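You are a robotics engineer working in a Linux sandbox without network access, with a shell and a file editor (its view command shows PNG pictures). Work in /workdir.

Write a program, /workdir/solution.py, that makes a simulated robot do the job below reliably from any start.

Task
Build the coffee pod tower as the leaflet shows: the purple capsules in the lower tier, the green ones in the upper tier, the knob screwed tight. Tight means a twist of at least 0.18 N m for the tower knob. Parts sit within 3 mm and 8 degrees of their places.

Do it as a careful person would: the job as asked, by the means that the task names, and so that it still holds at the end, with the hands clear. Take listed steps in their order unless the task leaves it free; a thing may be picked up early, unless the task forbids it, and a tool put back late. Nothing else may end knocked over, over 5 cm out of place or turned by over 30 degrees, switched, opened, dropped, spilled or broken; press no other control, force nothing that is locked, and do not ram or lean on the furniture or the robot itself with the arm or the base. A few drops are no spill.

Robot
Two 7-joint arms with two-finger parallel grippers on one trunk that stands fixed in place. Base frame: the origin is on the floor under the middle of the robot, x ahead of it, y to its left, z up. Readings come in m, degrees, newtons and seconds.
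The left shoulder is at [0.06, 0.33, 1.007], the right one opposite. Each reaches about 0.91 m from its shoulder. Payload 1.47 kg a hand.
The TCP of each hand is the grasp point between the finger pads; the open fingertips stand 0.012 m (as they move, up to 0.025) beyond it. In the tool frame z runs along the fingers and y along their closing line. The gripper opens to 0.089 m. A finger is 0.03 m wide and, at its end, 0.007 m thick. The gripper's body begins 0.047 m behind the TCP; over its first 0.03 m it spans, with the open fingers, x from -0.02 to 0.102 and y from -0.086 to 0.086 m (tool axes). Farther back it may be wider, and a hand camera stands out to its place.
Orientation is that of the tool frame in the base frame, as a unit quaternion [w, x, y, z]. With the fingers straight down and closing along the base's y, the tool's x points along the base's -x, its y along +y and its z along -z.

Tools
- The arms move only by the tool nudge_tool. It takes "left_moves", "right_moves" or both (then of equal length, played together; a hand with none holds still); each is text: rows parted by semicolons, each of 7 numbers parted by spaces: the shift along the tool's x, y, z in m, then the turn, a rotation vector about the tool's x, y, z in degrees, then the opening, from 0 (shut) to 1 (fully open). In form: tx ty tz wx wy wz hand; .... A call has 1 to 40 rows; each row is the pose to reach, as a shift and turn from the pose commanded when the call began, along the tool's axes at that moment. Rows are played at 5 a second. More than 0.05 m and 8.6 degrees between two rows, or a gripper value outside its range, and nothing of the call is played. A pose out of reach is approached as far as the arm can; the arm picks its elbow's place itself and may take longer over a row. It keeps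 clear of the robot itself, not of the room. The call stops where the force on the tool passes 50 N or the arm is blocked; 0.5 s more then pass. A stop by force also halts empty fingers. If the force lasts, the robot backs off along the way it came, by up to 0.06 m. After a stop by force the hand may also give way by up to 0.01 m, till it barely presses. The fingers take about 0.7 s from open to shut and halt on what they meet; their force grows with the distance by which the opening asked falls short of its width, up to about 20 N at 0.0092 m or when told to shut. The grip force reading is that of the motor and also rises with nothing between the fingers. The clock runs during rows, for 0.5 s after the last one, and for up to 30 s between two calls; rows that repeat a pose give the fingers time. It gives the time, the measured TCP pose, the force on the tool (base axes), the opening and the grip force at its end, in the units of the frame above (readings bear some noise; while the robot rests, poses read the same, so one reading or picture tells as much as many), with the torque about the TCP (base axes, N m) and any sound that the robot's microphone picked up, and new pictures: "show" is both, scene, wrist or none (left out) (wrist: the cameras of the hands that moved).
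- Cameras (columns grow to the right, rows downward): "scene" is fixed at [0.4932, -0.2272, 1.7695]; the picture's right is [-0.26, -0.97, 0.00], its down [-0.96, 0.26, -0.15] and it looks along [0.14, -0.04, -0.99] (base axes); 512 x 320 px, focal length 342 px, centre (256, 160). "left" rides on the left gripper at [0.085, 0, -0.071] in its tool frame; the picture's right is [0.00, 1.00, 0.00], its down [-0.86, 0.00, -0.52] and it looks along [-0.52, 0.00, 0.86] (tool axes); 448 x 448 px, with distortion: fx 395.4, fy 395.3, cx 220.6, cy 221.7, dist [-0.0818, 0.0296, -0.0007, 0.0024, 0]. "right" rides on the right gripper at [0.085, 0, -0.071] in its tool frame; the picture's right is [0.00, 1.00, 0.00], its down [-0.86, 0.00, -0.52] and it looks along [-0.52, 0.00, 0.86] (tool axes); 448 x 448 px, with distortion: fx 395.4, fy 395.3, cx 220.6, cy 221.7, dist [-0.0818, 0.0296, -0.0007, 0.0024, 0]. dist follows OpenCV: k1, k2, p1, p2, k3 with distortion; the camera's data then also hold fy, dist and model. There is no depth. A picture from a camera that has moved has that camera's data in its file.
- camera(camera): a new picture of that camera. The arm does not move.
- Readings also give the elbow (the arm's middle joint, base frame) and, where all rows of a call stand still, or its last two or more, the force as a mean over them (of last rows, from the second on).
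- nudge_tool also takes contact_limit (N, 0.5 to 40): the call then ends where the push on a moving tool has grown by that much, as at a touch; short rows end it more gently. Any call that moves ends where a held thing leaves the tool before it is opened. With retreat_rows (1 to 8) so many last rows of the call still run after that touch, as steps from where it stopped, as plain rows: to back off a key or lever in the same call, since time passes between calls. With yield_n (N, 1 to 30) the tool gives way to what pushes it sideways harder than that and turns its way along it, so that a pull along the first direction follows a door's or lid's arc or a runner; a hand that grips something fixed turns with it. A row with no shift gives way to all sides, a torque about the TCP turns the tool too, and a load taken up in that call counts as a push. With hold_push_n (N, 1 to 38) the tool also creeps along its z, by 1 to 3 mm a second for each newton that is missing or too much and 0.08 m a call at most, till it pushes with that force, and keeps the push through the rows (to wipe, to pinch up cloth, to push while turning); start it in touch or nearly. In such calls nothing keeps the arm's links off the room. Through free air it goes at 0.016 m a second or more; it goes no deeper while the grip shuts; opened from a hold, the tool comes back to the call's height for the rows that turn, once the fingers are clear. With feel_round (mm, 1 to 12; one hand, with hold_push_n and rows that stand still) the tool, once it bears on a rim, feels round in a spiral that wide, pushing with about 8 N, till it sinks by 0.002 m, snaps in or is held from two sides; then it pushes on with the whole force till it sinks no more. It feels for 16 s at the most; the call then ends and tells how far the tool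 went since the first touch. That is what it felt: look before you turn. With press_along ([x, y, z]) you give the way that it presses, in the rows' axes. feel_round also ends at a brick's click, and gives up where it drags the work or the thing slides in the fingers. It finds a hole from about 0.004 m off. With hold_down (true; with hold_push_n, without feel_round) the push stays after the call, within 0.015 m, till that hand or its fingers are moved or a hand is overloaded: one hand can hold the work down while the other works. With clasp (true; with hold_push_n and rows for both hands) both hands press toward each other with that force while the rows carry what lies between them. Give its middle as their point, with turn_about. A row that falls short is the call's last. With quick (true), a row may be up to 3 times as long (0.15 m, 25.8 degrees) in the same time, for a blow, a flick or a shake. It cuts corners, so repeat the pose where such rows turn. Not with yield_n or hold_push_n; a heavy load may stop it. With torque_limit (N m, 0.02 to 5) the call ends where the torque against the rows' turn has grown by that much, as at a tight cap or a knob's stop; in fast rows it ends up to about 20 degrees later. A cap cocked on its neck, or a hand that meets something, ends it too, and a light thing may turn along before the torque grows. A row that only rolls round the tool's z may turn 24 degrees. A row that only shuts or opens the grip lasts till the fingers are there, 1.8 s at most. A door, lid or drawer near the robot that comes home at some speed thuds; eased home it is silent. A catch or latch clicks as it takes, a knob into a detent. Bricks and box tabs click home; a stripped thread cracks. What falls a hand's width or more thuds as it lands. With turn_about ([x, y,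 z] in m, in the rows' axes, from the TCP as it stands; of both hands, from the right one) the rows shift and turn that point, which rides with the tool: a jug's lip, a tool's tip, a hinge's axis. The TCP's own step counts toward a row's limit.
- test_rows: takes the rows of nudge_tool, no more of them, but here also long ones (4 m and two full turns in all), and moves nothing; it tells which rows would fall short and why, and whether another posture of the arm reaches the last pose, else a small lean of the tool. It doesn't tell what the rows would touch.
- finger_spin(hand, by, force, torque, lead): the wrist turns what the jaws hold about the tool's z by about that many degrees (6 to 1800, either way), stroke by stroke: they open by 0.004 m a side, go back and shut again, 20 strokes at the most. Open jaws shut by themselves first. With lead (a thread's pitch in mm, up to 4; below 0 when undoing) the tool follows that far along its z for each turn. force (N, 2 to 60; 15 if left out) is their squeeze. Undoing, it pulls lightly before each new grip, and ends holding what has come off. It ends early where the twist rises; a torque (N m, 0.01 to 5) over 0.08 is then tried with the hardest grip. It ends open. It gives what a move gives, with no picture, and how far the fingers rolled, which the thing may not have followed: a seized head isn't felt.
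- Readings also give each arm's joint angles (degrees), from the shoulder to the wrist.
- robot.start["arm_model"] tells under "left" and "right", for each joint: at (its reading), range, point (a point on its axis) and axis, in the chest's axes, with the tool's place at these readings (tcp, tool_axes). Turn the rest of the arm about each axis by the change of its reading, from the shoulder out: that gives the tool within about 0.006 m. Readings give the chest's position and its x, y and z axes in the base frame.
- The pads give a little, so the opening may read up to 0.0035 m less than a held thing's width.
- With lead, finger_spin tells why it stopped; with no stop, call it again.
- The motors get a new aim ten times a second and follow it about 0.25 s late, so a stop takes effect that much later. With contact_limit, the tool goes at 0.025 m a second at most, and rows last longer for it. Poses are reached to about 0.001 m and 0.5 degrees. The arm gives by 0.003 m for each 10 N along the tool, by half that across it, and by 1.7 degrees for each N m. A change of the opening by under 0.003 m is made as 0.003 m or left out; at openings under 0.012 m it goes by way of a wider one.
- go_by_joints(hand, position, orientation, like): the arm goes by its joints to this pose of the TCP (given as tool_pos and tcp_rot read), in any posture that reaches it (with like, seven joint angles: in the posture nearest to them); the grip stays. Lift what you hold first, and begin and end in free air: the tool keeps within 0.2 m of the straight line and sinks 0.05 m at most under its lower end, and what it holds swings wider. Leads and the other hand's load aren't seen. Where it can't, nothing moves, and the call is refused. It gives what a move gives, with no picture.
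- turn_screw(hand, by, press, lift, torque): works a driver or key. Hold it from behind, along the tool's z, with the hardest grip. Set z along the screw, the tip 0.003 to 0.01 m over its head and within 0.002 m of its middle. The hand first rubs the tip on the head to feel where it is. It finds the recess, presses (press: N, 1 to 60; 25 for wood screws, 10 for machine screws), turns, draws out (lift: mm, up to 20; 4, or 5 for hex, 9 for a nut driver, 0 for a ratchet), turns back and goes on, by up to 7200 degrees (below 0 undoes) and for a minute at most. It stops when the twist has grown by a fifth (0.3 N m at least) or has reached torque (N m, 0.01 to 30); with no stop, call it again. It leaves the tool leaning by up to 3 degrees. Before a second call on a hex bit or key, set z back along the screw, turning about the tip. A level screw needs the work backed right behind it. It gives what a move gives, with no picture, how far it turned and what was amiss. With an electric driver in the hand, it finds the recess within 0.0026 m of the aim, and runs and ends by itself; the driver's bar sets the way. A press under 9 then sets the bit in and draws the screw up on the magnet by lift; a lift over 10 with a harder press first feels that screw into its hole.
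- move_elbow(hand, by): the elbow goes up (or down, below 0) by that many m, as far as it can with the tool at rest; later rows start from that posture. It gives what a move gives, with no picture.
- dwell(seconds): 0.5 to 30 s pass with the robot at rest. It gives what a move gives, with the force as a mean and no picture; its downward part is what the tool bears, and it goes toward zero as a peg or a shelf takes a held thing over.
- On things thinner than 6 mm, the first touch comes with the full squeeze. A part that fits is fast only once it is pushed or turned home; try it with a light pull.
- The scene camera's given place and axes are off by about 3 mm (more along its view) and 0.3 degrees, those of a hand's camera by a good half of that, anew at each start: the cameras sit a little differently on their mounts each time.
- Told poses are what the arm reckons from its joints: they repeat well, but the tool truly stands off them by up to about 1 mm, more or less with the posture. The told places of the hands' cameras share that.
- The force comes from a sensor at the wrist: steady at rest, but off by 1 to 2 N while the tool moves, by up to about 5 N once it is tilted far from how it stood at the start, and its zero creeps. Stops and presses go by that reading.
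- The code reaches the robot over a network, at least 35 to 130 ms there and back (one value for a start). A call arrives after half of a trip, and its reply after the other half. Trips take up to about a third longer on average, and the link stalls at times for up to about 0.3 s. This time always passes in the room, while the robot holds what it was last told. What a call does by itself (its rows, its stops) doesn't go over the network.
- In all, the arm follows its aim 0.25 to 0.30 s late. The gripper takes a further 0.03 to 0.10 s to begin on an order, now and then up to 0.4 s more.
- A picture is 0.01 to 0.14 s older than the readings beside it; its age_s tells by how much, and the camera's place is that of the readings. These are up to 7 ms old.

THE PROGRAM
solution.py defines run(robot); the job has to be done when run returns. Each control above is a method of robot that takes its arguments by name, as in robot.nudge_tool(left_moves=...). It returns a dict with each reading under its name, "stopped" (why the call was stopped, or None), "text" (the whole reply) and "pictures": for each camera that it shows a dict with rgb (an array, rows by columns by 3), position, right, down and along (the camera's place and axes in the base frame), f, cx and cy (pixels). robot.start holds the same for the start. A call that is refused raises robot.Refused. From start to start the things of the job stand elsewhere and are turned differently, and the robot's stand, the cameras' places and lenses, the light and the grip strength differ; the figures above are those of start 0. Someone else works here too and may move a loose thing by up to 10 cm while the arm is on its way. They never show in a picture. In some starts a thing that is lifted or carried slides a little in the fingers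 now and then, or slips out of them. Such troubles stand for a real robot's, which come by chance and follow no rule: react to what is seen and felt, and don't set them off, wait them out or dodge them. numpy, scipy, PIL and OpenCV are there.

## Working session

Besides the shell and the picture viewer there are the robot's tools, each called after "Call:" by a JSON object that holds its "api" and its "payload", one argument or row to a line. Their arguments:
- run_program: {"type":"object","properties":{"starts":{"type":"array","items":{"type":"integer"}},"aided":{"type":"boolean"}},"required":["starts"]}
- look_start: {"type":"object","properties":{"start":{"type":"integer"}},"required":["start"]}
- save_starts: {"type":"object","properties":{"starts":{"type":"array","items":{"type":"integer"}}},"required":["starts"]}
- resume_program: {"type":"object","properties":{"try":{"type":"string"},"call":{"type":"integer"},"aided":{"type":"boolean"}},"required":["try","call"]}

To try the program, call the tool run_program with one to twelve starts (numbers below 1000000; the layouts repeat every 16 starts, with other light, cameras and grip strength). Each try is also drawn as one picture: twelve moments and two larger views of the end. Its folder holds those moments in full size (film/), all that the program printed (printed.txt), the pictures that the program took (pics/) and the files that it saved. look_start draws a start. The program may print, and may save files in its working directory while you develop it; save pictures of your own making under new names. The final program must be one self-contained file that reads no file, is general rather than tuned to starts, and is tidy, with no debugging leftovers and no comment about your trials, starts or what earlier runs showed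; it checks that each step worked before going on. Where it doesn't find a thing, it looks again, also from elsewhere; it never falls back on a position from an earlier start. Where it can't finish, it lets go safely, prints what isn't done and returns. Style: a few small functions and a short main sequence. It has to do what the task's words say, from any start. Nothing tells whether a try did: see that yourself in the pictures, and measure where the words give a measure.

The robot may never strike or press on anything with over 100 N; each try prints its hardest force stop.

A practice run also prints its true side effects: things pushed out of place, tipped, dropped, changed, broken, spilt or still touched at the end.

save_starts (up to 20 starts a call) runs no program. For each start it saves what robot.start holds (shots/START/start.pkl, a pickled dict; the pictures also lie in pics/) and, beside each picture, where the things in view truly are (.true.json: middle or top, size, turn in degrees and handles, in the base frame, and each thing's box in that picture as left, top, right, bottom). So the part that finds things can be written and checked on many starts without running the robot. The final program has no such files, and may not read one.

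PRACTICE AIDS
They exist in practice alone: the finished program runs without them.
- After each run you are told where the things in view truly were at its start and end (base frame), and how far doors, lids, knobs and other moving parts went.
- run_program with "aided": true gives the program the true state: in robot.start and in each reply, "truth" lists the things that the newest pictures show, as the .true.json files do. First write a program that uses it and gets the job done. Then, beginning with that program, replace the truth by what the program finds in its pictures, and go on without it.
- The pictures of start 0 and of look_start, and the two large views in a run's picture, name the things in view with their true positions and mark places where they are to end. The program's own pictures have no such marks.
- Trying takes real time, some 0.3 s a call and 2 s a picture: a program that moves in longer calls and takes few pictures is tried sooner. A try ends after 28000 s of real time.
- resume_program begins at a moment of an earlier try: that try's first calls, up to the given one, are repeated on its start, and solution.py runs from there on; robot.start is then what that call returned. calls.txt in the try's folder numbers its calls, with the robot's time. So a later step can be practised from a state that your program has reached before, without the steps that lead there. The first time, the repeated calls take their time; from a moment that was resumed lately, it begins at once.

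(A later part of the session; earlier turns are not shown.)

```bash
cd /workdir && cat src/e_plan.py
```

```text
# ---------------------------------------------------------------- choosing how to hold things

CLEARANCE = 0.014

# Ways to take a part, as lists of the hand's turn from the part's heading, its lean and its shift toward that turn.
FROM_ABOVE = list(product(range(0, 360, 10), range(-20, 41, 10), [0]))
PLUMB = list(product(range(0, 360, 10), [0], [0]))
SQUARE = list(product(range(0, 360, 90), range(-20, 51, 10), [0]))
TIPPING = [*product([0], (-35, -30), [0]), *product([180], (45, 50, 55, 60, 65), [0])]
FLIPPING = list(product(range(0, 360, 30), (-35, 60, 65), [0]))
ACROSS = list(product((0, 180), range(-30, 51, 10), [0]))
ENDWISE = list(product((75, 90, 105, 255, 270, 285), range(-30, 51, 10), (-0.006, 0, 0.006)))
PINCHING = list(product(range(0, 360, 20), (-30, 0, 20, 35, 50, 60), (-0.01, 0, 0.01)))


def above(hand, z=TRAVEL):
    return hand + RISE * (z - hand[..., 2:3])


def route(arm, scene, goal):
    """The corners of a way to above the goal; the hand turns only where it has room to."""
    def roomy(hand):
        away = hand[..., :2] - arm.shoulder[:2]
        place = arm.shoulder[:2] + unit(away) * np.linalg.norm(away, axis=-1, keepdims=True).clip(0.40, 0.64)
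        place = np.maximum(place, (0, scene.wall + 0.20))
        ahead = heading(place - arm.shoulder[:2])[..., None]
        yaw, lean = hand[..., 3:4].clip(ahead - 140, ahead + 140), hand[..., 4:].clip(-15, 15)
        return np.concatenate([place, hand[..., 2:3], yaw, lean], -1)

    start = above(arm.hand, max(arm.hand[2], TRAVEL))
    return [start, roomy(start), roomy(goal), goal]


def ramp(arm, scene, corners, z):
    """The way along the corners as a slope to the height z, raised where the hand or the part in it needs that."""
    path = np.array([corners[0], *steps(corners[0], corners[1:], 0.035, 7.5), corners[-1]])
    points = moved(tool_frame(path), np.vstack([hand_points(arm.width), *(solid for _, solid in arm.held.solids)]))
    field = np.maximum(grown(heights(scene.things), 0.025), heights(scene.loose).max())
    needed = path[:, 2] - (points[..., 2] - look_up(field, points) - 0.02).min(axis=1).clip(0)
    needed = np.maximum.accumulate(np.r_[arm.hand[2], needed, needed[-1]])[2:]
    path[:, 2] = np.maximum(needed, np.linspace(needed[0], z, len(path)))
    return path


def travel(arm, scene, goal):
    """Goes to over the goal. A part that can roll is not carried higher than it must be, lest it fall far."""
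    corners = route(arm, scene, above(goal, max(goal[2], TRAVEL)))
    corners = corners[::3] if (abs(goal - arm.hand)[3:] < 12).all() else corners
    arm.move(*(ramp(arm, scene, corners, goal[2]) if arm.held and arm.held.kind.lying else corners))


def rate_room(hands, width, field):
    """How far the hand stays from everything: 0 where it touches, 1 where it has ample room."""
    points = moved(tool_frame(hands), hand_points(width))
    guards = [grown(field + (field > TABLE + 0.001) * margin / 2, margin) for margin in (0.002, 0.004, 0.008, 0.012, 0.02)]
    return (points[..., 2:] > look_up(np.dstack(guards), points) + 0.001).all(axis=1).mean(axis=1)


def rate_posture(arm, scene, hands, field):
    """How far the arm stays from its limits and from the room on its way to the hand poses, from 0 to 1."""
    joints, slack, guard = np.broadcast_to(arm.joints, (len(hands), 7)), [], grown(field, 0.08)
    start, (low, high) = np.broadcast_to(arm.hand, hands.shape), arm.model["range"].T
    for goal in (*route(arm, scene, above(hands))[2:], hands):
        joints, start = arm.predict(joints, steps(start, [goal], 0.08, 20) + [goal] * 2, True)[-1], goal
        tool, links, _ = arm.links(joints)
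        elbow, wrist = links[:, 3], links[:, 4]
        slack += [2 - np.linalg.norm(tool[:, :3, 3] - goal[:, :3], axis=-1) / 0.002,
                  (np.minimum(joints - low, high - joints).min(axis=-1) - 12) / 25,
                  (joints[:, 3] - 35) / 20, (155 - joints[:, 3]) / 10, (joints[:, 5] - 22) / 20,
                  (elbow[:, 1] - scene.wall - 0.12) / 0.04, (wrist[:, 1] - scene.wall - 0.11) / 0.04,
                  (wrist[:, 2] - look_up(guard, wrist) - 0.08) / 0.03]
    return np.min(slack, axis=0).clip(0, 1)


def rate(arm, scene, hands, width, part=None):
    """The merit of hand poses for taking a part of that width or setting it down; 0 rules a pose out."""
    _, first, same = np.unique(np.round(hands.reshape(-1, 5) / (0.002, 0.002, 0.002, 5, 5)), True, True, axis=0)
    unlike, field = hands.reshape(-1, 5)[first], scene.heights(without=part)
    merit = 1.0 * (abs(unlike[:, 4]) < 66)
    if merit.any():
        merit[merit > 0] = rate_room(unlike[merit > 0], width + CLEARANCE, field)
    if merit.any():
        merit[merit > 0] = np.minimum(merit[merit > 0], rate_posture(arm, scene, unlike[merit > 0], field))
    return merit[same].reshape(hands.shape[:-1])


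def hands_for(arm, tools):
    return hand_pose(tools, heading(tools[..., :3, 3] - arm.shoulder))


def span(part, way):
    """How wide the part is between the fingers, at the most."""
    if way is PINCHING:
        return 0.92 * np.hypot(part.kind.height, part.kind.width)
    return part.kind.height if way is ENDWISE else part.kind.width


def grasps(arm, part, way):
    """The hand poses that have the part between the fingers."""
    centre = part.middle[:3, 3] if way in (ENDWISE, PINCHING) else moved(part.pose, UP * part.kind.hold)[0]
    width, (turns, leans, shifts) = span(part, way), np.array(way).T
    yaws = heading(part.pose[:3, 2 if part.lies else 0]) + turns
    centres = centre + rotation(yaws[:, None] * UP)[..., 0] * shifts[:, None]
    tools = tool_frame(np.c_[centres, yaws, leans]) @ frame(UP * (0.010 - fingertip(width)))
    lowest = moved(tools, hand_boxes(min(width, part.kind.width))[0])[..., 2].min(axis=-1)
    return hands_for(arm, frame(UP * np.maximum(TABLE + 0.003 - lowest, 0)[:, None]) @ tools)


def choose_grasp(arm, scene, part, way, goals):
    """The best hand pose for taking the part to one of the goals, or None."""
    hands, (turns, leans, shifts) = grasps(arm, part, way), np.array(way).T
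    merit = rate(arm, scene, hands, span(part, way), part)
    effort = abs(leans) / 150 + abs(hands[:, 3] - arm.hand[3]) / 1500
    effort += abs(shifts) * 20 + part.lies * abs(wrap(turns, 90)) / 80
    hands, effort, merit = hands[merit > 0], effort[merit > 0, None], merit[merit > 0, None]
    if not len(hands):
        return None
    ends = hands_for(arm, goals @ np.linalg.inv(part.pose) @ tool_frame(hands)[:, None])
    end_merit = rate(arm, scene, ends, span(part, way), part)
    score = np.minimum(merit, end_merit) + (merit + end_merit) / 10 - effort - abs(ends[..., 3] - hands[:, 3:4]) / 1500
    return hands[np.where(end_merit > 0, score, -9).max(axis=1).argmax()] if end_merit.any() else None


def choose_goal(arm, scene, goals):
    """The index of the goal to which the held part is best brought."""
    hands = hands_for(arm, goals @ np.linalg.inv(arm.held.pose))
    merit = rate(arm, scene, hands, arm.width)
    if not merit.any():
        raise Failed(f"the hand has no room to set the {arm.held.kind.name} down")
    return np.where(merit > 0, merit - abs(hands[:, 3] - arm.hand[3]) / 1000, -9).argmax()


def easy_goals(arms, scene, part, rest, way):
    """Poses like rest, at free spots within the arms' reach, from which the first arm can well take the part that way."""
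    spots = scene.free_spots(part, arms)
    if not len(spots):
        raise Failed(f"there is no free place for the {part.kind.name}")
    goals = (frame(spots)[:, None] @ YAWS[::2] @ frame((*-rest[:2, 3], -TABLE)) @ rest).reshape(-1, 4, 4)
    hands = np.array([grasps(arms[0], Thing(part.kind, goal), way) for goal in goals])
    merit = rate(arms[0], scene.finished(), hands, part.kind.width, part).max(axis=1)
    return goals[merit >= 0.7 * merit.max()]
```

```bash
cd /workdir && cat src/f_job.py
```

```text
# ---------------------------------------------------------------- looking

VIEWPOINTS = np.array([(0.42, -0.25, 1.1, -70, 40), (0.58, -0.25, 1.1, -40, 45), (0.62, -0.15, 1.1, 0, 40),
                       (0.58, 0.02, 1.1, 20, 35), (0.42, 0.02, 1.1, 30, 31), (0.42, -0.18, 1.1, 0, 31)])
ELSEWHERE = np.array([(0, 0, 0, 0, 0), (-0.02, 0.02, 0.03, -10, 4), (-0.02, 0, 0.04, 8, 2)])
MOUNT_SPREAD = (0.002, 0.002, 0.002, 0.2, 0.2, 0.2)
NUDGED = changes((0, -0.016, 0.016), (0, -0.016, 0.016), yaw=(0, 18, -18, 36, -36))
PUSHED = np.r_[NUDGED, changes(np.arange(-6, 7) * 0.017, np.arange(-6, 7) * 0.017)]


def look_from(arm, scene, hands):
    arm.opening = FULL_OPENING
    travel(arm, scene, above(hands[0], max(hands[0, 2], TRAVEL)))
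    views = []
    for hand in hands:
        arm.move(hand)
        views.append(View(arm))
    return views


def look_round(arm, scene, base, z):
    away = base.pose[:2, 3] - arm.shoulder[:2]
    place = arm.shoulder[:2] + unit(away) * min(np.linalg.norm(away), REACH)
    return look_from(arm, scene, np.array([(*place, z, heading(away) + turn, 0) for turn in (-100, -35, 30, 95)]))


def find_base(arm, scene, views):
    """Measures the base and its post from all round, and with them the camera's place on the hand."""
    places = [place for _, place in candidates(views, BASE)[:3]] + [base.pose for base in scene.tower.values()]
    if not places:
        raise Failed("the base is not to be seen")
    arm.mount, sliding = np.eye(4), (0.01, 0.01, 0, 0, 0, 0)
    base = max((settle(views, BASE, place) for place in places), key=lambda thing: thing.support)
    base, = fit(views, [base], base.pose, sliding, mount_spread=MOUNT_SPREAD)
    close = look_round(arm, scene, base, 0.89)
    base, = fit(views + close, [base], base.pose, sliding, mount_spread=MOUNT_SPREAD)
    turns = changes(yaw=range(0, 90, 15))
    base, = search(close, [base], base.pose, turns, (0.001, 0.001, 0, 0, 0, 10), reaches=(3, 3, 2, 2))
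    base, = fit(views + close, [base], base.pose, (0.01, 0.01, 0, 0, 0, 5), (3, 3, 2, 2), MOUNT_SPREAD)
    log("  base", base.pose[:3, 3], heading(base.pose[:3, 0]), base.support, "mount", arm.mount[:3, 3] * 1000, [round(fit([view], [base], base.pose, (0,) * 6, (3,))[0].support, 2) for view in close])
    if min(fit([view], [base], base.pose, (0,) * 6, (3,))[0].support for view in close) < 0.3:
        raise Failed("the base is not where it was seen")
    post, = fit(close, [Thing(POST, base.pose)], base.pose, (0.001, 0.001, 0.002, 1, 1, 10), (3,) * 8)
    log("  post", heading(post.pose[:3, 0]))
    scene.tower = {0: Thing(BASE, frame(base.pose[:3, 3], heading(post.pose[:3, 0]) * UP))}


def see_tower(views, tower, starts=NUDGED):
    """The tower's parts where the views show them, should it have slid or turned."""
    spread = (0.005, 0.005, 0, 0, 0, 2 if len(tower) > 1 else 0)
    parts = search(views, tower.values(), tower[0].pose, starts, spread, 0.45, reaches=FAR)
    log("  tower shift", (parts[0].pose - tower[0].pose)[:2, 3] * 1000, "%.1f" % wrap(heading(parts[0].pose[:3, 0]) - heading(tower[0].pose[:3, 0])), "%.2f" % parts[0].support)
    if parts[0].support < 0.33:
        raise Failed("the tower is no longer where it was")
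    return dict(zip(tower, parts))


def review(arm, scene):
    """Looks whether the parts on the top tier, and the next part, sit in their places; one stuck above counts as loose."""
    views = look_round(arm, scene, scene.tower[0], TRAVEL + 0.02)
    scene.tower, scene.loose = see_tower(views, scene.tower, PUSHED), []
    top = UPPER_TIER if UPPER_TIER in scene.tower else 1
    for number in [number for number in scene.tower if number > top] + scene.missing[:1]:
        kind, seat = PLAN[number][0], scene.seats(number)[0]
        starts = changes(z=np.r_[0, -0.007, -0.004, np.arange(0.006, 0.87 - seat[2, 3], 0.007)])
        part, = search(views, [Thing(kind, seat)], seat, starts, (0.003, 0.003, 0.003, 0, 0, 3), 0.65)
        log("  review", number, (part.pose - seat)[:3, 3] * 1000, "%.2f" % part.support)
        scene.tower.pop(number, None)
        if part.support > 0.55 and distance(part.pose, seat) < 0.004 and part.pose[2, 3] < seat[2, 3] + 0.004:
            scene.tower[number] = Thing(kind, part.pose if kind is KNOB else seat)
        elif part.support > 0.55:
            scene.loose.append(part)


def survey(arm, scene, attempt):
    """Looks over the whole table, from other places at each attempt."""
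    views = look_from(arm, scene, VIEWPOINTS + ELSEWHERE[attempt % len(ELSEWHERE)])
    if len(scene.tower) < 2:
        scene.front, scene.wall = find_table(views)
        find_base(arm, scene, views)
    if attempt:
        review(arm, scene)
    scene.take_stock(views)
    log("  stock", scene.front, scene.wall, [(t.kind.name[:3], *np.round(t.middle[:2, 3] * 1000).astype(int).tolist(), round(float(t.pose[2, 2])), round(float(t.support), 2)) for t in scene.fixtures + scene.loose])


def see_again(arm, scene, part):
    """Looks closely at a part before it is taken; tells whether it rests the way it was thought to."""
    views, kind, before = [View(arm)], part.kind, part.pose
    for thing in scene.things:
        in_front = (thing.pose - part.middle)[:2, 3] @ (views[0].camera - part.middle)[:2, 3] > 0
        if thing is not part and in_front and distance(thing.pose, part.middle) < 0.15:
            views[0].hidden += thing.solids
    pivot = frame(part.middle[:3, 3], heading(before[:3, 2]) * UP)
    starts = changes((0, -0.01, 0.01), (0, -0.01, 0.01), yaw=(0, -20, 20) if part.lies else kind.guesses)
    seen, = search(views, [part], pivot, starts, (0.01, 0.01, 0.001 * part.lies, 0, 5 * part.lies, 20), 0.8, reaches=FAR)
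    if seen.support < 0.6:
        place = frame((*moved(before, UP * kind.heart)[0, :2], TABLE))
        seen = max(seen, settle(views, kind, place, FAR), key=lambda thing: thing.support)
    log("  pick look", part.kind.name, seen.pose[:3, 3], "shift", (seen.pose - part.pose)[:2, 3] * 1000, "%.2f" % seen.support)
    if seen.support < 0.45:
        raise Failed(f"the {kind.name} is no longer where it was")
    part.pose = seen.pose
    return abs(seen.pose[2, 2] - before[2, 2]) < 0.5


def see_in_hand(arm):
    """Looks how the held part sits in the fingers."""
    view, kind, hold = View(arm), arm.held.kind, arm.held.pose
    pivot = arm.tool @ frame(hold[:3, 3] + hold[:3, 2] * kind.hold, (0, np.degrees(np.arctan2(hold[0, 2], hold[2, 2])), 0))
    starts = changes(x=(0, -0.007, 0.007), z=(0, -0.007, 0.007), pitch=(0, -15, 15))
    seen, = search([view], [Thing(kind, arm.tool @ hold)], pivot, starts, (0.004, 0.0007, 0.004, 0, 5, 4), 0.55)
    change = np.linalg.inv(pivot) @ seen.pose @ np.linalg.inv(view.tool @ hold) @ pivot
    log("  in hand", change[:3, 3] * 1000, rotation_vector(change[:3, :3]), "%.2f" % seen.support)
    if seen.support < 0.35:
        raise Failed(f"the {kind.name} sits askew in the fingers")
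    arm.held.pose, view.hidden = np.linalg.inv(arm.tool) @ seen.pose, seen.solids
    return view


def check_seated(arm, scene, number, seat):
    """Looks whether the part sits in its place, and counts it to the tower."""
    view = View(arm)
    tower = see_tower([view], {**scene.tower, number: Thing(PLAN[number][0], seat)})
    part = tower[number]
    seen, = fit([view], [part], part.pose, (0.003, 0.003, 0, 0, 0, 4))
    log("  seated", (seen.pose - part.pose)[:2, 3] * 1000, "%.1f" % wrap(heading(seen.pose[:3, 0]) - heading(part.pose[:3, 0])), "%.2f" % seen.support)
    if seen.support < 0.35 or distance(seen.pose, part.pose) > 0.0035:
        raise Failed(f"the {part.kind.name} does not sit in its place")
    part.pose[:3, :3], scene.tower = seen.pose[:3, :3], tower


# ---------------------------------------------------------------- handling

def lower(arm, z, limit=3):
    """Goes straight down to a height, or to a touch, and tells how far it stays above that height."""
    if arm.hand[2] > z + 0.0001:
        arm.play(steps(arm.hand, [above(arm.hand, z)], max(0.004, (arm.hand[2] - z) / 39)), contact_limit=limit)
    return arm.hand[2] - z


def squeeze(arm, part, way):
    width, by_its_rim = span(part, way), part.kind.solids is CAPSULE and part.pose[2, 2] > -0.7
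    arm.grip(0.012 if way is PINCHING else width - (0.006 if by_its_rim else 0.012))
    if not arm.grips or arm.width > width + 0.011:
        raise Failed(f"the fingers missed the {part.kind.name}")


def check_grip(arm):
    if not arm.grips:
        raise Failed(f"the {arm.held.kind.name} has left the fingers")


def pick(arm, scene, part, way, goals):
    """Takes the part so that it can go to one of the goals; tells whether that plan stood up to a close look."""
    width, before = span(part, way), frame()
    for _ in range(6):
        grasp = choose_grasp(arm, scene, part, way, goals)
        if grasp is None:
            return False
        arm.opening = width + CLEARANCE
        if (abs(grasp - arm.hand) > (0.008, 0.008, 1, 6, 6)).any():
            travel(arm, scene, above(grasp))
        arm.move(grasp + 0.05 * RISE)
        if distance(part.pose, before) < 0.004:
            break
        before = part.pose
        if not see_again(arm, scene, part):
            return False
    else:
        raise Failed(f"the {part.kind.name} cannot be made out")
    log("  grasp", grasp)
    if lower(arm, grasp[2]) > 0.003 and lower(arm, grasp[2]) > 0.003:
        raise Failed(f"the hand met something on its way to the {part.kind.name}")
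    squeeze(arm, part, way)
    scene.loose.remove(part)
    arm.held, arm.grasp = Thing(part.kind, np.linalg.inv(tool_frame(grasp)) @ part.pose), grasp
    return True


def hand_at(arm, goal):
    """The hand pose that has the held part at the goal."""
    return hands_for(arm, goal @ np.linalg.inv(arm.held.pose))


def bring(arm, scene, goals, z=TRAVEL):
    """Carries the held part over the best of the goals, at least as high as z, and gives that one's index."""
    index = choose_goal(arm, scene, goals)
    travel(arm, scene, above(hand_at(arm, goals[index]), z))
    check_grip(arm)
    return index


def approach(arm, scene, goal):
    """Brings the held part to just over what lies under the goal; gives the hand's height at the goal."""
    hand = hand_at(arm, goal)
    beneath = look_up(grown(scene.heights(), arm.held.kind.radius), goal[:3, 3])
    log("  place", hand)
    clear = hand + RISE * (max(beneath - goal[2, 3], 0) + 0.012)
    arm.move(above(hand, max(arm.hand[2], clear[2])))
    arm.move(clear, stride=0.005, contact_limit=5)
    return hand[2]


def let_go(arm):
    arm.held = None
    if arm.grips:
        arm.grip(arm.width + CLEARANCE)
    if arm.hand[2] < TRAVEL - 0.01:
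        arm.play([arm.hand + 0.035 * RISE])
    arm.move(above(arm.hand, max(arm.hand[2], TRAVEL)))


def put_down(arm, scene, part, goals):
    part.pose = goals[bring(arm, scene, goals, TABLE)]
    if part.stands:
        see_in_hand(arm)
    lower(arm, approach(arm, scene, part.pose) - 0.002, 1.5)
    check_grip(arm)
    let_go(arm)
    scene.loose.append(part)


def slide(arm, scene, part, shifts):
    """Takes the held part straight along the best of the shifts, just off the table, and leaves it there."""
    shift = shifts[choose_goal(arm, scene, shifts @ part.pose)]
    part.pose, hand = shift @ part.pose, arm.hand + (*shift[:3, 3], 0, 0)
    arm.play([arm.hand + 0.005 * RISE])
    arm.move(hand + 0.005 * RISE, stride=0.005, contact_limit=5)
    lower(arm, hand[2] - 0.001)
    let_go(arm)
    scene.loose.append(part)


def insert(arm, z, tolerance, turns):
    """Lowers the held part into its seat, feeling for the way in at these turns; tells whether it got there."""
    yaw, gap = arm.hand[3], lower(arm, z - 0.001)
    for turn in turns:
        log("  gap", gap - 0.001)
        if gap < tolerance or not arm.grips:
            break
        if turn:
            arm.play(steps(arm.hand, [np.array([*arm.hand[:3] + 0.003 * UP, yaw + turn, arm.hand[4]])]))
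        arm.roll([0] * 5, hold_push_n=4, feel_round=2, press_along=(-arm.tool[2, :3]).tolist())
        gap = lower(arm, z - 0.001)
    check_grip(arm)
    return -0.005 < gap < tolerance


def park(arm, scene):
    """Puts back what the hand holds and takes it out of the way."""
    if arm.held and arm.grips:
        travel(arm, scene, above(arm.grasp))
        lower(arm, arm.grasp[2], 4)
    let_go(arm)
    travel(arm, scene, np.array([0.40, 0.42 if arm.side == "left" else -0.26, 1.08, 0, 0]))


# ---------------------------------------------------------------- getting parts ready

def way_to_use(part):
    if not part.stands:
        return TIPPING if part.lies else FLIPPING
    return PLUMB if part.kind is KNOB else FROM_ABOVE


def ways_to_shift(part):
    return (ACROSS, ENDWISE) if part.lies else (FROM_ABOVE,)


def shift_aside(arms, scene, part):
    """Moves a part to an easy place or at least draws it into more room, with either arm; tells whether it can."""
    teams, shifts = (arms[:1], arms), scene.ways_out(part)
    for users, way in [*product(teams, ways_to_shift(part)), *product(teams, [PINCHING])]:
        arm = users[-1]
        goals = shifts @ part.pose if way is PINCHING else easy_goals(users, scene, part, part.pose, way_to_use(part))
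        if choose_grasp(arm, scene, part, way, goals) is not None:
            for idle in users[:-1]:
                park(idle, scene)
            if pick(arm, scene, part, way, goals):
                slide(arm, scene, part, shifts) if way is PINCHING else put_down(arm, scene, part, goals)
            for helper in users[1:]:
                park(helper, scene)
            return True
    return False


def free(arms, scene, part):
    """Moves a part that is hard to take, or else one of its neighbours."""
    near = sorted(scene.loose, key=lambda other: distance(other.middle, part.middle))
    if not any(shift_aside(arms, scene, other) for other in near if distance(other.middle, part.middle) < 0.1):
        raise Failed(f"neither hand can take the {part.kind.name}")


def shift_base(arm, scene, shift):
    """Moves the bare base by its post."""
    base = scene.tower.pop(0)
    scene.loose.append(base)
    if not pick(arm, scene, base, SQUARE, shift @ base.pose):
        raise Failed("the hand cannot take the base")
    slide(arm, scene, base, shift)


def make_room(arms, scene):
    """Moves away the parts that the finished tower would hem in."""
    future = scene.finished()
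    future.loose = []
    for part in [part for part in scene.loose if part.kind is not TIER]:
        merits = (rate(arms[0], future, grasps(arms[0], part, way), span(part, way)).max() for way in ways_to_shift(part))
        if distance(part.pose, scene.tower[0].pose) < 0.18 and max(merits) < 0.25:
            shift_aside(arms, scene, part)


def fetch(arms, scene, part, seats):
    """Takes the part upright; first turns it from its head to its side and from there to its foot, if need be."""
    for _ in range(7):
        arm, way, goals = arms[0], way_to_use(part), seats
        if not part.stands:
            tipped = Thing(part.kind, frame(TABLE * UP) @ (np.eye(4) if part.lies else part.kind.on_side))
            goals = easy_goals([arm], scene, part, tipped.pose, way_to_use(tipped))
            goals = (goals[:, None] @ YAWS[::36 if part.lies else 3]).reshape(-1, 4, 4)
        if choose_grasp(arm, scene, part, way, goals) is None:
            free(arms, scene, part)
        elif pick(arm, scene, part, way, goals):
            if part.stands:
                return
            put_down(arm, scene, part, goals)
    raise Failed(f"the {part.kind.name} cannot be taken upright")


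def add_part(arms, scene, number):
    arm, kind = arms[0], PLAN[number][0]
    log("STEP", kind.name)
    if number == UPPER_TIER:
        make_room(arms, scene)
    parts = [part for part in scene.loose if part.kind is kind]
    if not parts:
        raise Failed(f"no {kind.name} is to be seen")
    part = min(parts, key=lambda part: (not part.stands, distance(part.pose, scene.tower[0].pose)))
    fetch(arms, scene, part, scene.seats(number))
    index = bring(arm, scene, scene.seats(number))
    scene.tower = see_tower([see_in_hand(arm)], scene.tower)
    seat = scene.seats(number)[index]
    if kind is KNOB:
        start_thread(arm, scene, seat)
    elif not insert(arm, approach(arm, scene, seat), 0.010, (0, 0, 5, -5)):
        raise Failed(f"the {kind.name} does not go into its place")
    let_go(arm)
    check_seated(arm, scene, number, seat)


# ---------------------------------------------------------------- the knob

TIGHT = 0.18


def start_thread(arm, scene, seat):
    """Sets the held knob on the stud and turns it till a light pull no longer lifts it."""
    seat = seat @ frame(turn=(heading(seat[:3, 3] - arm.shoulder) + 60 - hand_at(arm, seat)[3]) * UP)
    travel(arm, scene, above(hand_at(arm, seat)))
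    for _ in range(2):
        z, idle = approach(arm, scene, seat), arm.push
        insert(arm, z, 0.0025, (0,))
        arm.roll([0, 0, *range(12, 157, 12)], hold_push_n=3, yield_n=1)
        log("  turned", arm.hand, arm.push - idle)
        for _ in range(12):
            arm.roll([0, 0], -0.001)
            if arm.push < idle - 2:
                log("  pulled", arm.hand, arm.push - idle)
                return
        check_grip(arm)
    raise Failed("the knob does not catch the thread")


def stroke(arm, start, knob, turns, limit, **options):
    """Turns the knob, bearing down so that the tower stays, and rolls back open; gives the twist that it met."""
    idle = arm.twist
    squeeze(arm, knob, PLUMB)
    stopped = arm.roll([0, 0, *turns], hold_push_n=3, torque_limit=limit, **options)
    twist = limit if "torque" in (stopped or "") else arm.twist - idle
    arm.grip(KNOB.width + CLEARANCE)
    arm.roll(np.linspace(0, arm.hand[3] - start[3], 12), arm.hand[2] - start[2])
    return twist


def screw_tight(arm, scene):
    """Runs the knob down in long strokes; wherever it resists, a slow stroke follows to tighten it."""
    log("STEP screw")
    knob, axis = scene.tower[LAST], scene.tower[UPPER_TIER].pose[:3, 3]
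    start = np.array([*axis + 0.087 * UP, heading(axis - arm.shoulder) + 110, 0])
    arm.opening = KNOB.width + CLEARANCE
    travel(arm, scene, above(start))
    arm.move(above(start))
    if lower(arm, start[2]) > 0.003:
        raise Failed("the hand met something on its way to the knob")
    for _ in range(16):
        resists = stroke(arm, start, knob, range(24, 241, 24), 0.08, yield_n=1) >= 0.08
        if resists and stroke(arm, start, knob, range(2, 41, 2), 1.75 * TIGHT) > 1.2 * TIGHT:
            return let_go(arm)
    raise Failed("the knob does not get tight")


# ---------------------------------------------------------------- the job

ATTEMPTS = 10


def build(arms, scene, attempt):
    """Goes on with the tower from how things stand now."""
    if attempt:
        park(arms[0], scene)
    park(arms[1], scene)
    survey(arms[0], scene, attempt)
    if len(scene.tower) == 1 and (site := scene.site(arms[0])) is not None:
        shift_base(arms[0], scene, site)
        survey(arms[0], scene, attempt)
    for number in scene.missing:
        add_part(arms, scene, number)
    screw_tight(arms[0], scene)
    review(arms[0], scene)
    if scene.missing:
        raise Failed("not all parts have stayed in their places")
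    if scene.tower[LAST].pose[2, 3] > scene.tower[UPPER_TIER].pose[2, 3] + TIER.height + 0.003:
        raise Failed("the knob is not down on the upper tier")


def run(robot):
    arms, scene = (Arm(robot, "right"), Arm(robot, "left")), Scene()
    for attempt in range(ATTEMPTS):
        try:
            build(arms, scene, attempt)
            print("The tower is built and its knob is tight.")
            break
        except (Failed, robot.Refused) as failure:
            log("FAILED", failure)
            print(f"Held up: {failure}.")
    else:
        undone = [f"placing part {number} ({PLAN[number][0].name})" for number in scene.missing] + ["tightening the knob"]
        print(f"Not done: {', '.join(undone)}.")
    for arm in arms:
        try:
            park(arm, scene)
        except (Failed, robot.Refused):
            arm.grip(arm.width + CLEARANCE)
```

```bash
cd /workdir && cat src/d_scene.py src/c_arm.py
```

```text
# ---------------------------------------------------------------- what stands where

YAWS = changes(yaw=range(0, 360, 10))


def heights(things):
    """The table map of how high the things reach."""
    field = np.full(MAP_SHAPE, TABLE, np.float32)
    for _, corners in sorted((solid for thing in things for solid in thing.solids), key=lambda s: s[1][:, 2].max()):
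        paint(field, cells(corners), corners[:, 2].max())
    return field


def grown(field, margin):
    return cv2.dilate(field, cv2.getStructuringElement(cv2.MORPH_ELLIPSE, (2 * round(margin / CELL) + 1,) * 2))


def look_up(field, points):
    column, row = np.moveaxis(np.round(cells(points)).astype(int), -1, 0)
    return field[row.clip(0, MAP_SHAPE[0] - 1), column.clip(0, MAP_SHAPE[1] - 1)]


def distances_from(point):
    return np.linalg.norm(MAP_PLACES - point[:2], axis=-1)


def best_place(merit):
    return MAP_PLACES[np.unravel_index(merit.argmax(), MAP_SHAPE)]


def settle(views, kind, place, reaches=NEAR):
    """The thing that the views show near a place: standing if it may be, else on its side or its head."""
    thing, = search(views, [Thing(kind, place)], place, changes(yaw=kind.guesses), reaches=reaches)
    if kind.lying and thing.support < 0.7:
        for rest, starts in (kind.on_side, YAWS[::3]), (frame(UP * kind.height, (0, 180, 0)), YAWS[:1]):
            fallen, = search(views, [Thing(kind, place @ rest)], place, starts, reaches=reaches)
            if fallen.support > thing.support + (0.05 if kind is KNOB else 0.15):
                thing = fallen
    return thing


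def find(views, kind, count, allowed):
    """The things of a kind that the views bear out best, within the allowed part of the table map."""
    found = [(likeness, settle(views, kind, place)) for likeness, place in candidates(views, kind, allowed)[:count + 3]]
    found.sort(key=lambda each: -each[0] - each[1].support)
    return [thing for likeness, thing in found[:count] if likeness > 0.45 and thing.support > 0.3]


def find_table(views):
    """The x of the table's front edge, and the y of its right edge, which lies along a wall."""
    layer = table_map(views, "blue", 0)[0]
    (right, near), (left, far) = cells(np.array([(0.5, -0.35), (0.8, 0.1)])).astype(int)
    profiles = np.median(layer[:near, right:left], axis=1), np.median(layer[near:far, :right], axis=0)
    return MAP_CORNER + [CELL * (ndimage.gaussian_filter1d(profile, 3, order=1).argmax() + 1) for profile in profiles]


class Scene:
    """What the robot knows of the table."""

    def __init__(self):
        self.front, self.wall = 0.3, -0.45  # cautious guesses till the table has been seen
        self.fixtures, self.loose = [], []
        self.tower = {}  # the base and the parts that are in their places, by their numbers
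        self.area = np.zeros(MAP_SHAPE, np.uint8)

    @property
    def things(self):
        return [*self.fixtures, *self.loose, *self.tower.values()]

    @property
    def missing(self):
        return [number for number in PLAN if number not in self.tower]

    @property
    def vacant(self):
        on_table = (MAP_PLACES > (self.front - 0.01, self.wall - 0.01)).all(axis=-1)
        return on_table & (grown(heights(self.things), 0.008) < TABLE + 0.001)

    def heights(self, without=None):
        field = heights([thing for thing in self.things if thing is not without])
        field[:, :round((self.wall - MAP_CORNER[1]) / CELL)] = 2.0
        return field

    def take_stock(self, views):
        """Finds the leaflet, the label feeder and the parts that are not accounted for."""
        self.fixtures = []
        for view in views:
            view.hidden = [solid for thing in self.things for solid in thing.solids]
        for kind in (LEAFLET, FEEDER):
            self.fixtures += find(views, kind, 1, self.vacant)
        for kind in (TIER, PURPLE, GREEN, KNOB, SPACER):
            wanted = sum(step[0] is kind for step in PLAN.values()) - sum(thing.kind is kind for thing in self.things)
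            if wanted > 0:
                self.loose += find(views, kind, wanted, self.vacant)
        if not self.area.any():
            paint(self.area, cells(np.array([thing.pose[:3, 3] for thing in (self.tower[0], *self.loose)])), 1)

    def seats(self, number):
        """The poses that a part may take on the tower."""
        kind, carrier, place = PLAN[number]
        seat = self.tower[carrier].pose @ frame(np.array(place) / 1000)
        if kind in (TIER, SPACER):
            seat[:3, :3] = self.tower[0].pose[:3, :3]
            return seat @ YAWS[::9]
        return seat @ YAWS

    def finished(self):
        """The scene as it will be when the tower is complete."""
        future = copy(self)
        for number in self.missing:
            future.tower = {**future.tower, number: Thing(PLAN[number][0], future.seats(number)[0])}
        return future

    def room(self, part):
        """The table map of how far off the nearest other thing is; a part that can roll keeps twice as far from the edge."""
        to_edge = (MAP_PLACES[..., 0] - self.front) / (2 if part.kind.lying else 1)
        return np.minimum(ndimage.distance_transform_edt(self.heights(part) < TABLE + 0.001) * CELL, to_edge)

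    def site(self, arm):
        """A shift that takes the base to a better place if the tower would lack room or be out of reach, else None."""
        base = self.tower[0]
        spare = np.minimum(self.room(base) - TIER.radius, REACH - distances_from(arm.shoulder))
        spare = np.minimum(spare, MAP_PLACES[..., 1] - self.wall - 0.18)
        if look_up(spare, base.pose[:3, 3]) > 0.001:
            return None
        place = best_place(np.minimum(spare, 0.02) - distances_from(base.pose[:3, 3]) / 5)
        return frame([(*place - base.pose[:2, 3], 0)])

    def ways_out(self, part):
        """The short shifts that take a part into most room."""
        shifts = YAWS[::2, :3, 0] * 0.06
        room = look_up(self.room(part), part.middle[:3, 3] + shifts * np.reshape((0.25, 0.5, 1), (3, 1, 1)))
        return frame(shifts[np.argsort(room.clip(0).prod(axis=0))[-3:]])

    def free_spots(self, part, arms):
        """A few roomy places between the parts, easy for these arms to reach."""
        merit = np.minimum(self.room(part), ndimage.distance_transform_edt(self.area) * CELL + 0.05) * self.area
        for arm in arms:
            merit *= abs(distances_from(arm.shoulder) - 0.52) < 0.14
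        spots = []
        while len(spots) < 4 and merit.max() > part.kind.radius + 0.008:
            spots.append(best_place(merit))
            merit *= distances_from(spots[-1]) > 0.04
        return np.c_[np.reshape(spots, (-1, 2)), np.full(len(spots), TABLE)]

# ---------------------------------------------------------------- the arms

class Arm:
    def __init__(self, robot, side):
        self.robot, self.side = robot, side
        self.outward = 1 if side == "left" else -1
        self.model = {key: np.array(value) for key, value in robot.start["arm_model"][side].items()}
        self.chest = np.array(robot.start["chest position"])
        self.shoulder = self.chest + self.model["point"][0]
        self.mount = np.eye(4)  # the correction of the camera's told place
        self.held = None        # the part in the fingers, with its pose in the tool's frame
        self.grasp = None       # the hand pose in which it was taken
        self.read(robot.start)
        self.opening = self.width

    def read(self, reply):
        w, x, y, z = reply[f"{self.side}_tcp_rot"]
        self.tool = frame(reply[f"{self.side}_tool_pos"], Rotation.from_quat([x, y, z, w]).as_rotvec(degrees=True))
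        self.width = reply[f"{self.side}_width"]
        self.push, self.twist = reply[f"{self.side}_wrist_force"][2], reply[f"{self.side}_ft_torque"][2]
        self.joints = np.array(reply[f"{self.side}_joint angles"])
        self.hand = hand_pose(self.tool, heading(self.tool[:3, 3] - self.shoulder) + self.outward * self.joints[6])
        return reply

    @property
    def grips(self):
        return self.width > self.opening + 0.002

    def call(self, control, **arguments):
        return self.read(getattr(self.robot, control)(**arguments))

    def nudge(self, rows, **options):
        """Plays shifts and turns in the tool's axes; tells why it was stopped, if it was."""
        rows = np.c_[rows, np.full(len(rows), self.opening / FULL_OPENING)]
        text = "; ".join(" ".join(f"{value:.5f}" for value in row) for row in rows)
        return self.call("nudge_tool", **{f"{self.side}_moves": text}, **options)["stopped"]

    def play(self, path, **options):
        shifts = np.linalg.inv(self.tool) @ tool_frame(path)
        return self.nudge(np.c_[shifts[:, :3, 3], rotation_vector(shifts[:, :3, :3])], **options)

    def roll(self, turns, depth=0.0, **options):
        return self.nudge([(0, 0, depth, 0, 0, turn) for turn in turns], **options)

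    def move(self, *corners, stride=0.04, **options):
        """Goes through free air, in stretches between which it keeps the elbow swung inward, or at least upright."""
        path = np.array(steps(self.hand, corners, stride) + [corners[-1]])
        while len(path):
            swing, _, drop = self.elbow(self.links(self.joints)[1])
            aim = SWING if swing > 0 else 0
            if abs(swing - aim) > 10 and abs(drop) > 0.01:
                self.call("move_elbow", hand=self.side, by=-float(drop))
            swings = self.elbow(self.links(self.predict(self.joints, path[:40]))[1])[0]
            fine = (abs(swings - aim) < 20) & (abs(path[:40, 3:] - self.hand[3:]).sum(axis=1) < 165)
            count = max(int(np.cumprod(fine).sum()), min(2, len(path)))
            stopped = self.play(path[:count], **options)
            if stopped or np.linalg.norm((self.hand - path[count - 1]) / (0.008, 0.008, 0.008, 4, 4)) > 1:
                raise Failed(stopped or f"the {self.side} hand fell short of its pose")
            path = path[count:]

    def grip(self, opening):
        self.opening = np.clip(opening, 0, FULL_OPENING)
        self.roll([0])

    def links(self, joints):
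        """The tool's frame, and a point on each joint's axis with that axis."""
        turned = frame(np.broadcast_to(self.chest, (*joints.shape[:-1], 3)))
        points, axes = [], []
        for k, (point, axis) in enumerate(zip(self.model["point"], self.model["axis"])):
            points.append(turned[..., :3, :3] @ point + turned[..., :3, 3])
            axes.append(turned[..., :3, :3] @ axis)
            turn = (joints[..., k:k + 1] - self.model["at"][k]) * axis
            turned = turned @ frame(point, turn) @ frame(-point)
        tool = turned @ frame(self.model["tcp"], rotation_vector(self.model["tool_axes"].T))
        return tool, np.stack(points, -2), np.stack(axes, -2)

    def elbow(self, points):
        """The elbow's swing toward the robot's middle, its shift per radian, and how far it should drop."""
        shoulder, elbow, wrist = points[..., 0, :], points[..., 3, :], points[..., 4, :]
        axis = unit(wrist - shoulder)
        inward = unit(np.cross(axis, UP)) * self.outward
        upward = unit(UP - axis * axis[..., 2:])
        across, above = (((elbow - shoulder) * way).sum(-1) for way in (inward, upward))
        drop = upward[..., 2] * (above - np.hypot(across, above) * np.cos(np.radians(SWING * (across > 0))))
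        return np.degrees(np.arctan2(across, above)), inward * above[..., None] - upward * across[..., None], drop

    def predict(self, joints, path, keep_swing=False):
        """The joint angles along a path: the arm makes the least joint motion that gets there."""
        history = []
        for hand in path:
            tool, points, axes = self.links(joints)
            goal = tool_frame(hand)
            turn = rotation_vector(goal[..., :3, :3] @ np.swapaxes(tool[..., :3, :3], -1, -2))
            error = np.concatenate([goal[..., :3, 3] - tool[..., :3, 3], np.radians(turn)], -1)
            effect = np.concatenate([np.cross(axes, tool[..., None, :3, 3] - points), axes], -1)
            if keep_swing:
                swing, shift, _ = self.elbow(points)
                along = (np.cross(axes, points[..., 3:4, :] - points) * unit(shift)[..., None, :]).sum(-1)
                effect = np.concatenate([effect, (along * (np.arange(7) < 3))[..., None]], -1)
                missing = np.radians(SWING - swing) * np.linalg.norm(shift, axis=-1)
                error = np.concatenate([error, missing[..., None] / 2], -1)
            square = np.swapaxes(effect, -1, -2) @ effect + 1e-4 * np.eye(effect.shape[-1])
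            joints = joints + np.degrees(effect @ np.linalg.solve(square, error[..., None]))[..., 0]
            history.append(joints)
        return np.array(history)
```

```bash
cd /workdir && cat offline.py fault.py rc.py bp.py fake.py; diff src_034/e_plan.py src/e_plan.py
```

```text
# kinematic dry run of the whole job on recorded scenes, with perception stubbed
from dev import *
import time,sys,os,pickle,types
from fake import Fake
from truth import things
G=load_src(); G['log']=lambda *a:None
g=types.SimpleNamespace(**G)
def scene_of(run):
    f=f"/workdir/v/layout{run}.pkl"
    sc=g.Scene(); sc.wall,sc.area,L=pickle.load(open(f,'rb')); K={G[n].name:G[n] for n in NAMES.values()}
    sc.fixtures,sc.loose,tw=[[g.Thing(K[n],p,1) for n,p in l] for l in L]; sc.tower={0:tw[0]}; sc.wall-=0.007; sc.front=[0.425,0.325,0.275,0.375,0.325,0.275,0.425,0.275,0.275,0.375,0.325,0.375,0.325,0.325,0.325,0.375][int(run)]
    return sc
def dry(run,mode):
    sc=scene_of(run); F=Fake(G,int(run)); arms=(g.Arm(F,'right'),g.Arm(F,'left')); out=[]
    for t in sc.loose:
        if mode=='head' and t.kind in (g.KNOB,g.GREEN): t.pose=g.frame((*t.middle[:2,3],0.74+t.kind.height))@g.frame(turn=g.UP*np.random.uniform(0,360))@g.frame(turn=(0,180,0))
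        if mode=='head' and t.kind in (g.PURPLE,g.SPACER): t.pose=g.frame((*t.middle[:2,3],0.74))@g.frame(turn=g.UP*np.random.uniform(0,360))@t.kind.on_side
    H=dict(G)
    def seated(a,s,n,seat): s.tower[n]=g.Thing(g.PLAN[n][0],seat)
    G.update(View=lambda arm:None,see_again=lambda a,s,p:True,see_in_hand=lambda a:None,see_tower=lambda v,t:t,check_seated=seated,check_grip=lambda a:None)
    def lg(*a):
        if a[0] in('  grasp','  place'):
            h=a[1]; out.append('%s(%.0f,%.0f)'%(a[0][2],h[3]-g.heading(h[:3]-arms[0].shoulder),h[4]))
        if a[0]=='  turned': F.pull=True
    G['log']=lg
    g.park(arms[1],sc); g.look_from(arms[0],sc,g.VIEWPOINTS+g.ELSEWHERE[np.random.randint(3)])
    t0=time.time()
    try:
        for n in sc.missing:
            out.append('| '+g.PLAN[n][0].name[:3]); g.add_part(arms,sc,n)
        g.screw_tight(arms[0],sc); g.look_round(arms[0],sc,sc.tower[0],0.96); g.park(arms[0],sc)
    except g.Failed as e: out.append('FAILED '+str(e))
    G.update(H)
    Q=np.array(F.hist['right']); L=arms[0].links(Q)[1]
    print(run,'%.0fs'%(time.time()-t0),len(F.calls),'calls',sum(c[1] for c in F.calls if c[0]=='nudge'),'rows; qmin',Q.min(0).round(),'qmax',Q.max(0).round(),'elbow %.3f W %.3f'%(L[:,3,1].min()-sc.wall,L[:,4,1].min()-sc.wall),'left',len(F.hist['left']),'\n   ',' '.join(out),flush=True)
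for run in sys.argv[2:]: dry(run,sys.argv[1])

# ---- practice only: let go of some parts on purpose, to exercise the recovery
_bring, _n = bring, [0]
def bring(arm, scene, goals):
    if not _n[0]:
        rng = np.random.default_rng(int(abs(arm.mount[:3, 3]).sum() * 1e9))
        _n.append({int(k): (rng.uniform(0.03, 0.12), rng.uniform(-25, 25)) for k in (rng.integers(2, 6), rng.integers(7, 10), rng.integers(11, 17))})
    _n[0] += 1
    if _n[0] in _n[1]:
        rise, lean = _n[1][_n[0]]
        log('  DROP', arm.held.kind.name, rise, lean)
        arm.move(above(arm.hand, arm.hand[2] + rise))
        if arm.held.kind is not TIER: arm.move(arm.hand + (0, 0, 0, 0, lean * (rise > 0.05) * (abs(arm.hand[4]) < 25)))
        arm.grip(arm.width + 0.02)
        raise Failed('dropped on purpose')
    return _bring(arm, scene, goals)
# planner coverage: a slipped part has rolled till it stopped or met something
from pc import *
import pc
def case(n,seed,mode):
    rng=np.random.default_rng([n,seed,5]); sc=scene_of(n); xmin=min(t.middle[0,3] for t in sc.loose)
    step=12 if mode=='knob' else int(rng.choice([2,3,4,5,6,8,9,10,11]))
    for k in range(1,step+1):
        part=min((t for t in sc.loose if t.kind is g.PLAN[k][0]),key=lambda t:g.distance(t.pose,sc.tower[0].pose))
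        if k<step: sc.loose.remove(part); seated(None,sc,k,sc.seats(k)[0])
    old=part.middle[:2,3].copy(); H=sc.heights(part); H[:,round((sc.wall-0.015-g.MAP_CORNER[1])/g.CELL):round((sc.wall-g.MAP_CORNER[1])/g.CELL)]=g.TABLE
    occ=H>g.TABLE+0.001
    hit=lambda: (occ&(g.heights([part])>g.TABLE+0.001)).any()
    while True:
        p=old+(sc.tower[0].pose[:2,3]-old)*max(0,rng.uniform(-1,0.7)); a=rng.uniform(0,2*np.pi); yaw=rng.uniform(0,360)
        put=lambda d: setattr(part,'pose',g.frame((*(p+d*np.array([np.cos(a),np.sin(a)])),0.74),g.UP*yaw)@part.kind.on_side)
        put(0)
        if hit(): continue
        far=abs(rng.normal(0,0.13)); touch=False
        for d in np.arange(0,far,0.003):
            put(d)
            if hit(): put(max(0,d-0.003-abs(rng.normal(0,0.01)))); touch=True; break
        if part.middle[0,3]>xmin-0.02 and part.middle[1,3]<0.3 and touch: break
    print('[tower %.0f]'%(1000*g.distance(part.middle,sc.tower[0].pose)),end=' ')
    return sc,step,part
pc.case=case
if __name__=='__main__':
    for seed in eval(sys.argv[2]):
        for n in range(16): dry(n,seed,sys.argv[1])
# planner coverage with the base pushed about; perception is stubbed
from pc import *
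def dry(n,seed):
    rng=np.random.default_rng([n,seed,7]); sc=scene_of(n); base=sc.tower[0]; old=base.pose
    occ=g.grown(sc.heights(base),0.008)>g.TABLE+0.001
    for _ in range(300):
        a=rng.uniform(0,2*np.pi); d=rng.uniform(0.05,0.10) if seed else 0
        base.pose=g.frame((d*np.cos(a),d*np.sin(a),0))@old
        if not (occ&(g.heights([base])>g.TABLE+0.001)).any(): break
    else: base.pose=old
    F=Fake(G,n); arms=(g.Arm(F,'right'),g.Arm(F,'left')); out=[]
    def lg(*a):
        if a[0] in('  grasp','  place'):
            h=a[1]; out.append('%s(%.0f,%.0f)'%(a[0][2],h[3],h[4]))
        if a[0]=='  turned': F.pull=True
    G['log']=lg; t0=time.time(); res='ok'; p=base.pose.copy(); note=''
    try:
        g.park(arms[1],sc); g.look_from(arms[0],sc,g.VIEWPOINTS); g.look_round(arms[0],sc,base,0.89)
        site=sc.site(arms[0])
        if site is not None:
            note='SHIFT %s from old %.0f'%(np.round((site-p)[:2,3]*1000),g.distance(site,old)*1000)
            G['shift_base'](arms[0],sc,site); base.pose=site; sc.tower={0:base}
            if sc.site(arms[0]) is not None: note+=' STILL BAD'
            g.look_from(arms[0],sc,g.VIEWPOINTS); g.look_round(arms[0],sc,base,0.89)
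        if FULL:
            for k in sc.missing: G['add_part'](arms,sc,k)
            g.screw_tight(arms[0],sc); g.look_round(arms[0],sc,sc.tower[0],0.96); g.park(arms[0],sc)
    except g.Failed as e: res='FAILED '+str(e)
    Q=np.array(F.hist['right']); L=arms[0].links(Q)[1]; sw=arms[0].elbow(L)[0][30:]
    print(n,seed,'d %.3f wall %.3f'%(np.linalg.norm(p[:2,3]-arms[0].shoulder[:2]),p[1,3]-sc.wall),note,res,'%.0fs'%(time.time()-t0),'j4 %.0f %.0f swing %.0f %.0f elbow %.3f W %.3f'%(Q[:,3].min(),Q[:,3].max(),sw.min(),sw.max(),L[:,3,1].min()-sc.wall,L[:,4,1].min()-sc.wall),len(F.calls),' '.join(out[:1 if note else 0]),flush=True)
FULL=sys.argv[1]=='full'
for seed in eval(sys.argv[2]):
    for n in range(16): dry(n,seed)
# kinematic stand-in for the robot, for offline checks of the motion code
import pickle,numpy as np
from scipy.spatial.transform import Rotation
class Fake:
    def __init__(s,G,start):
        s.G=G; s.start=pickle.load(open(f'/workdir/shots/{start}/start.pkl','rb')); s.rep=dict(s.start); s.rep['stopped']=None
        s.arms={k:G['Arm'](s,k) for k in('left','right')}; s.hist={'left':[],'right':[]}; s.calls=[]
    def put(s,side,q,w=None):
        A=s.arms[side]; T=A.links(q)[0]; x,y,z,ww=Rotation.from_matrix(T[:3,:3]).as_quat()
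        s.rep=dict(s.rep); s.rep.update({side+'_tool_pos':T[:3,3],side+'_tcp_rot':[ww,x,y,z],side+'_joint angles':q})
        if w is not None: s.rep[side+'_width']=w
        A.read(s.rep); return s.rep
    def nudge_tool(s,**k):
        side='left' if 'left_moves' in k else 'right'; A=s.arms[side]; G=s.G
        rows=np.array([r.split() for r in k[side+'_moves'].split(';')],float); T=A.tool@G['frame'](rows[:,:3],rows[:,3:6])
        H=np.c_[T[:,:3,3],G['heading'](T[:,:3,1])+90,np.degrees(np.arctan2(T[:,2,0],-T[:,2,2]))]
        Q=A.predict(A.joints,np.repeat(H,2,0)); s.hist[side]+=list(Q); s.calls.append(('nudge',len(rows)))
        w=rows[-1,6]*0.089
        if len(rows)==1 and w<A.width-0.015: s.stop=max(A.width-0.014,w+0.004) if abs(w-0.012)>0.0001 else 0.03
        s.rep[side+'_wrist_force']=[0,0,-3*getattr(s,'pull',0)]; s.pull=False
        s.rep['stopped']=None
        if 'torque_limit' in k: s.n=getattr(s,'n',0)+1; s.rep['stopped']='torque' if s.n>9 else None
        s.rep[side+'_ft_torque']=[0,0,0]
        if w>getattr(s,'stop',0): s.stop=0
        return s.put(side,Q[-1],max(w,s.stop))
    def move_elbow(s,hand,by):
        A=s.arms[hand]; Q=A.predict(A.joints,[A.hand]*12,True); s.hist[hand]+=list(Q); s.calls.append(('elbow',by)); return s.put(hand,Q[-1])
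7c7
< # Ways to take a part, as lists of the hand's turn from the part's heading, its lean and its shift along the tool's x.
---
> # Ways to take a part, as lists of the hand's turn from the part's heading, its lean and its shift toward that turn.
14a15
> PINCHING = list(product(range(0, 360, 20), (-30, 0, 20, 35, 50, 60), (-0.01, 0, 0.01)))
26c27
<         place = np.maximum(place, (0, scene.wall + 0.19))
---
>         place = np.maximum(place, (0, scene.wall + 0.20))
34a36,46
> def ramp(arm, scene, corners, z):
>     """The way along the corners as a slope to the height z, raised where the hand or the part in it needs that."""
>     path = np.array([corners[0], *steps(corners[0], corners[1:], 0.035, 7.5), corners[-1]])
>     points = moved(tool_frame(path), np.vstack([hand_points(arm.width), *(solid for _, solid in arm.held.solids)]))
>     field = np.maximum(grown(heights(scene.things), 0.025), heights(scene.loose).max())
>     needed = path[:, 2] - (points[..., 2] - look_up(field, points) - 0.02).min(axis=1).clip(0)
>     needed = np.maximum.accumulate(np.r_[arm.hand[2], needed, needed[-1]])[2:]
>     path[:, 2] = np.maximum(needed, np.linspace(needed[0], z, len(path)))
>     return path
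> 
> 
36,37c48,51
<     corners = route(arm, scene, goal)
<     arm.move(*(corners[::3] if (abs(goal - arm.hand)[3:] < 12).all() else corners))
---
>     """Goes to over the goal. A part that can roll is not carried higher than it must be, lest it fall far."""
>     corners = route(arm, scene, above(goal, max(goal[2], TRAVEL)))
>     corners = corners[::3] if (abs(goal - arm.hand)[3:] < 12).all() else corners
>     arm.move(*(ramp(arm, scene, corners, goal[2]) if arm.held and arm.held.kind.lying else corners))
58c72
<                   (elbow[:, 1] - scene.wall - 0.11) / 0.04, (wrist[:, 1] - scene.wall - 0.10) / 0.04,
---
>                   (elbow[:, 1] - scene.wall - 0.12) / 0.04, (wrist[:, 1] - scene.wall - 0.11) / 0.04,
79a94,96
>     """How wide the part is between the fingers, at the most."""
>     if way is PINCHING:
>         return 0.92 * np.hypot(part.kind.height, part.kind.width)
85,90c102,107
<     axis, width = part.pose[:3, 2], span(part, way)
<     centre = part.pose[:3, 3] + axis * (width / 2 if way is ENDWISE else part.kind.hold)
<     yaw = heading(part.pose[:3, 1]) - 90
<     tools = (tool_frame([(*centre, yaw + turn, lean) for turn, lean, _ in way])
<              @ frame([(shift, 0, 0.010 - fingertip(width)) for _, _, shift in way]))
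<     lowest = moved(tools, hand_boxes(width)[0])[..., 2].min(axis=-1)
---
>     centre = part.middle[:3, 3] if way in (ENDWISE, PINCHING) else moved(part.pose, UP * part.kind.hold)[0]
>     width, (turns, leans, shifts) = span(part, way), np.array(way).T
>     yaws = heading(part.pose[:3, 2 if part.lies else 0]) + turns
>     centres = centre + rotation(yaws[:, None] * UP)[..., 0] * shifts[:, None]
>     tools = tool_frame(np.c_[centres, yaws, leans]) @ frame(UP * (0.010 - fingertip(width)))
>     lowest = moved(tools, hand_boxes(min(width, part.kind.width))[0])[..., 2].min(axis=-1)
```

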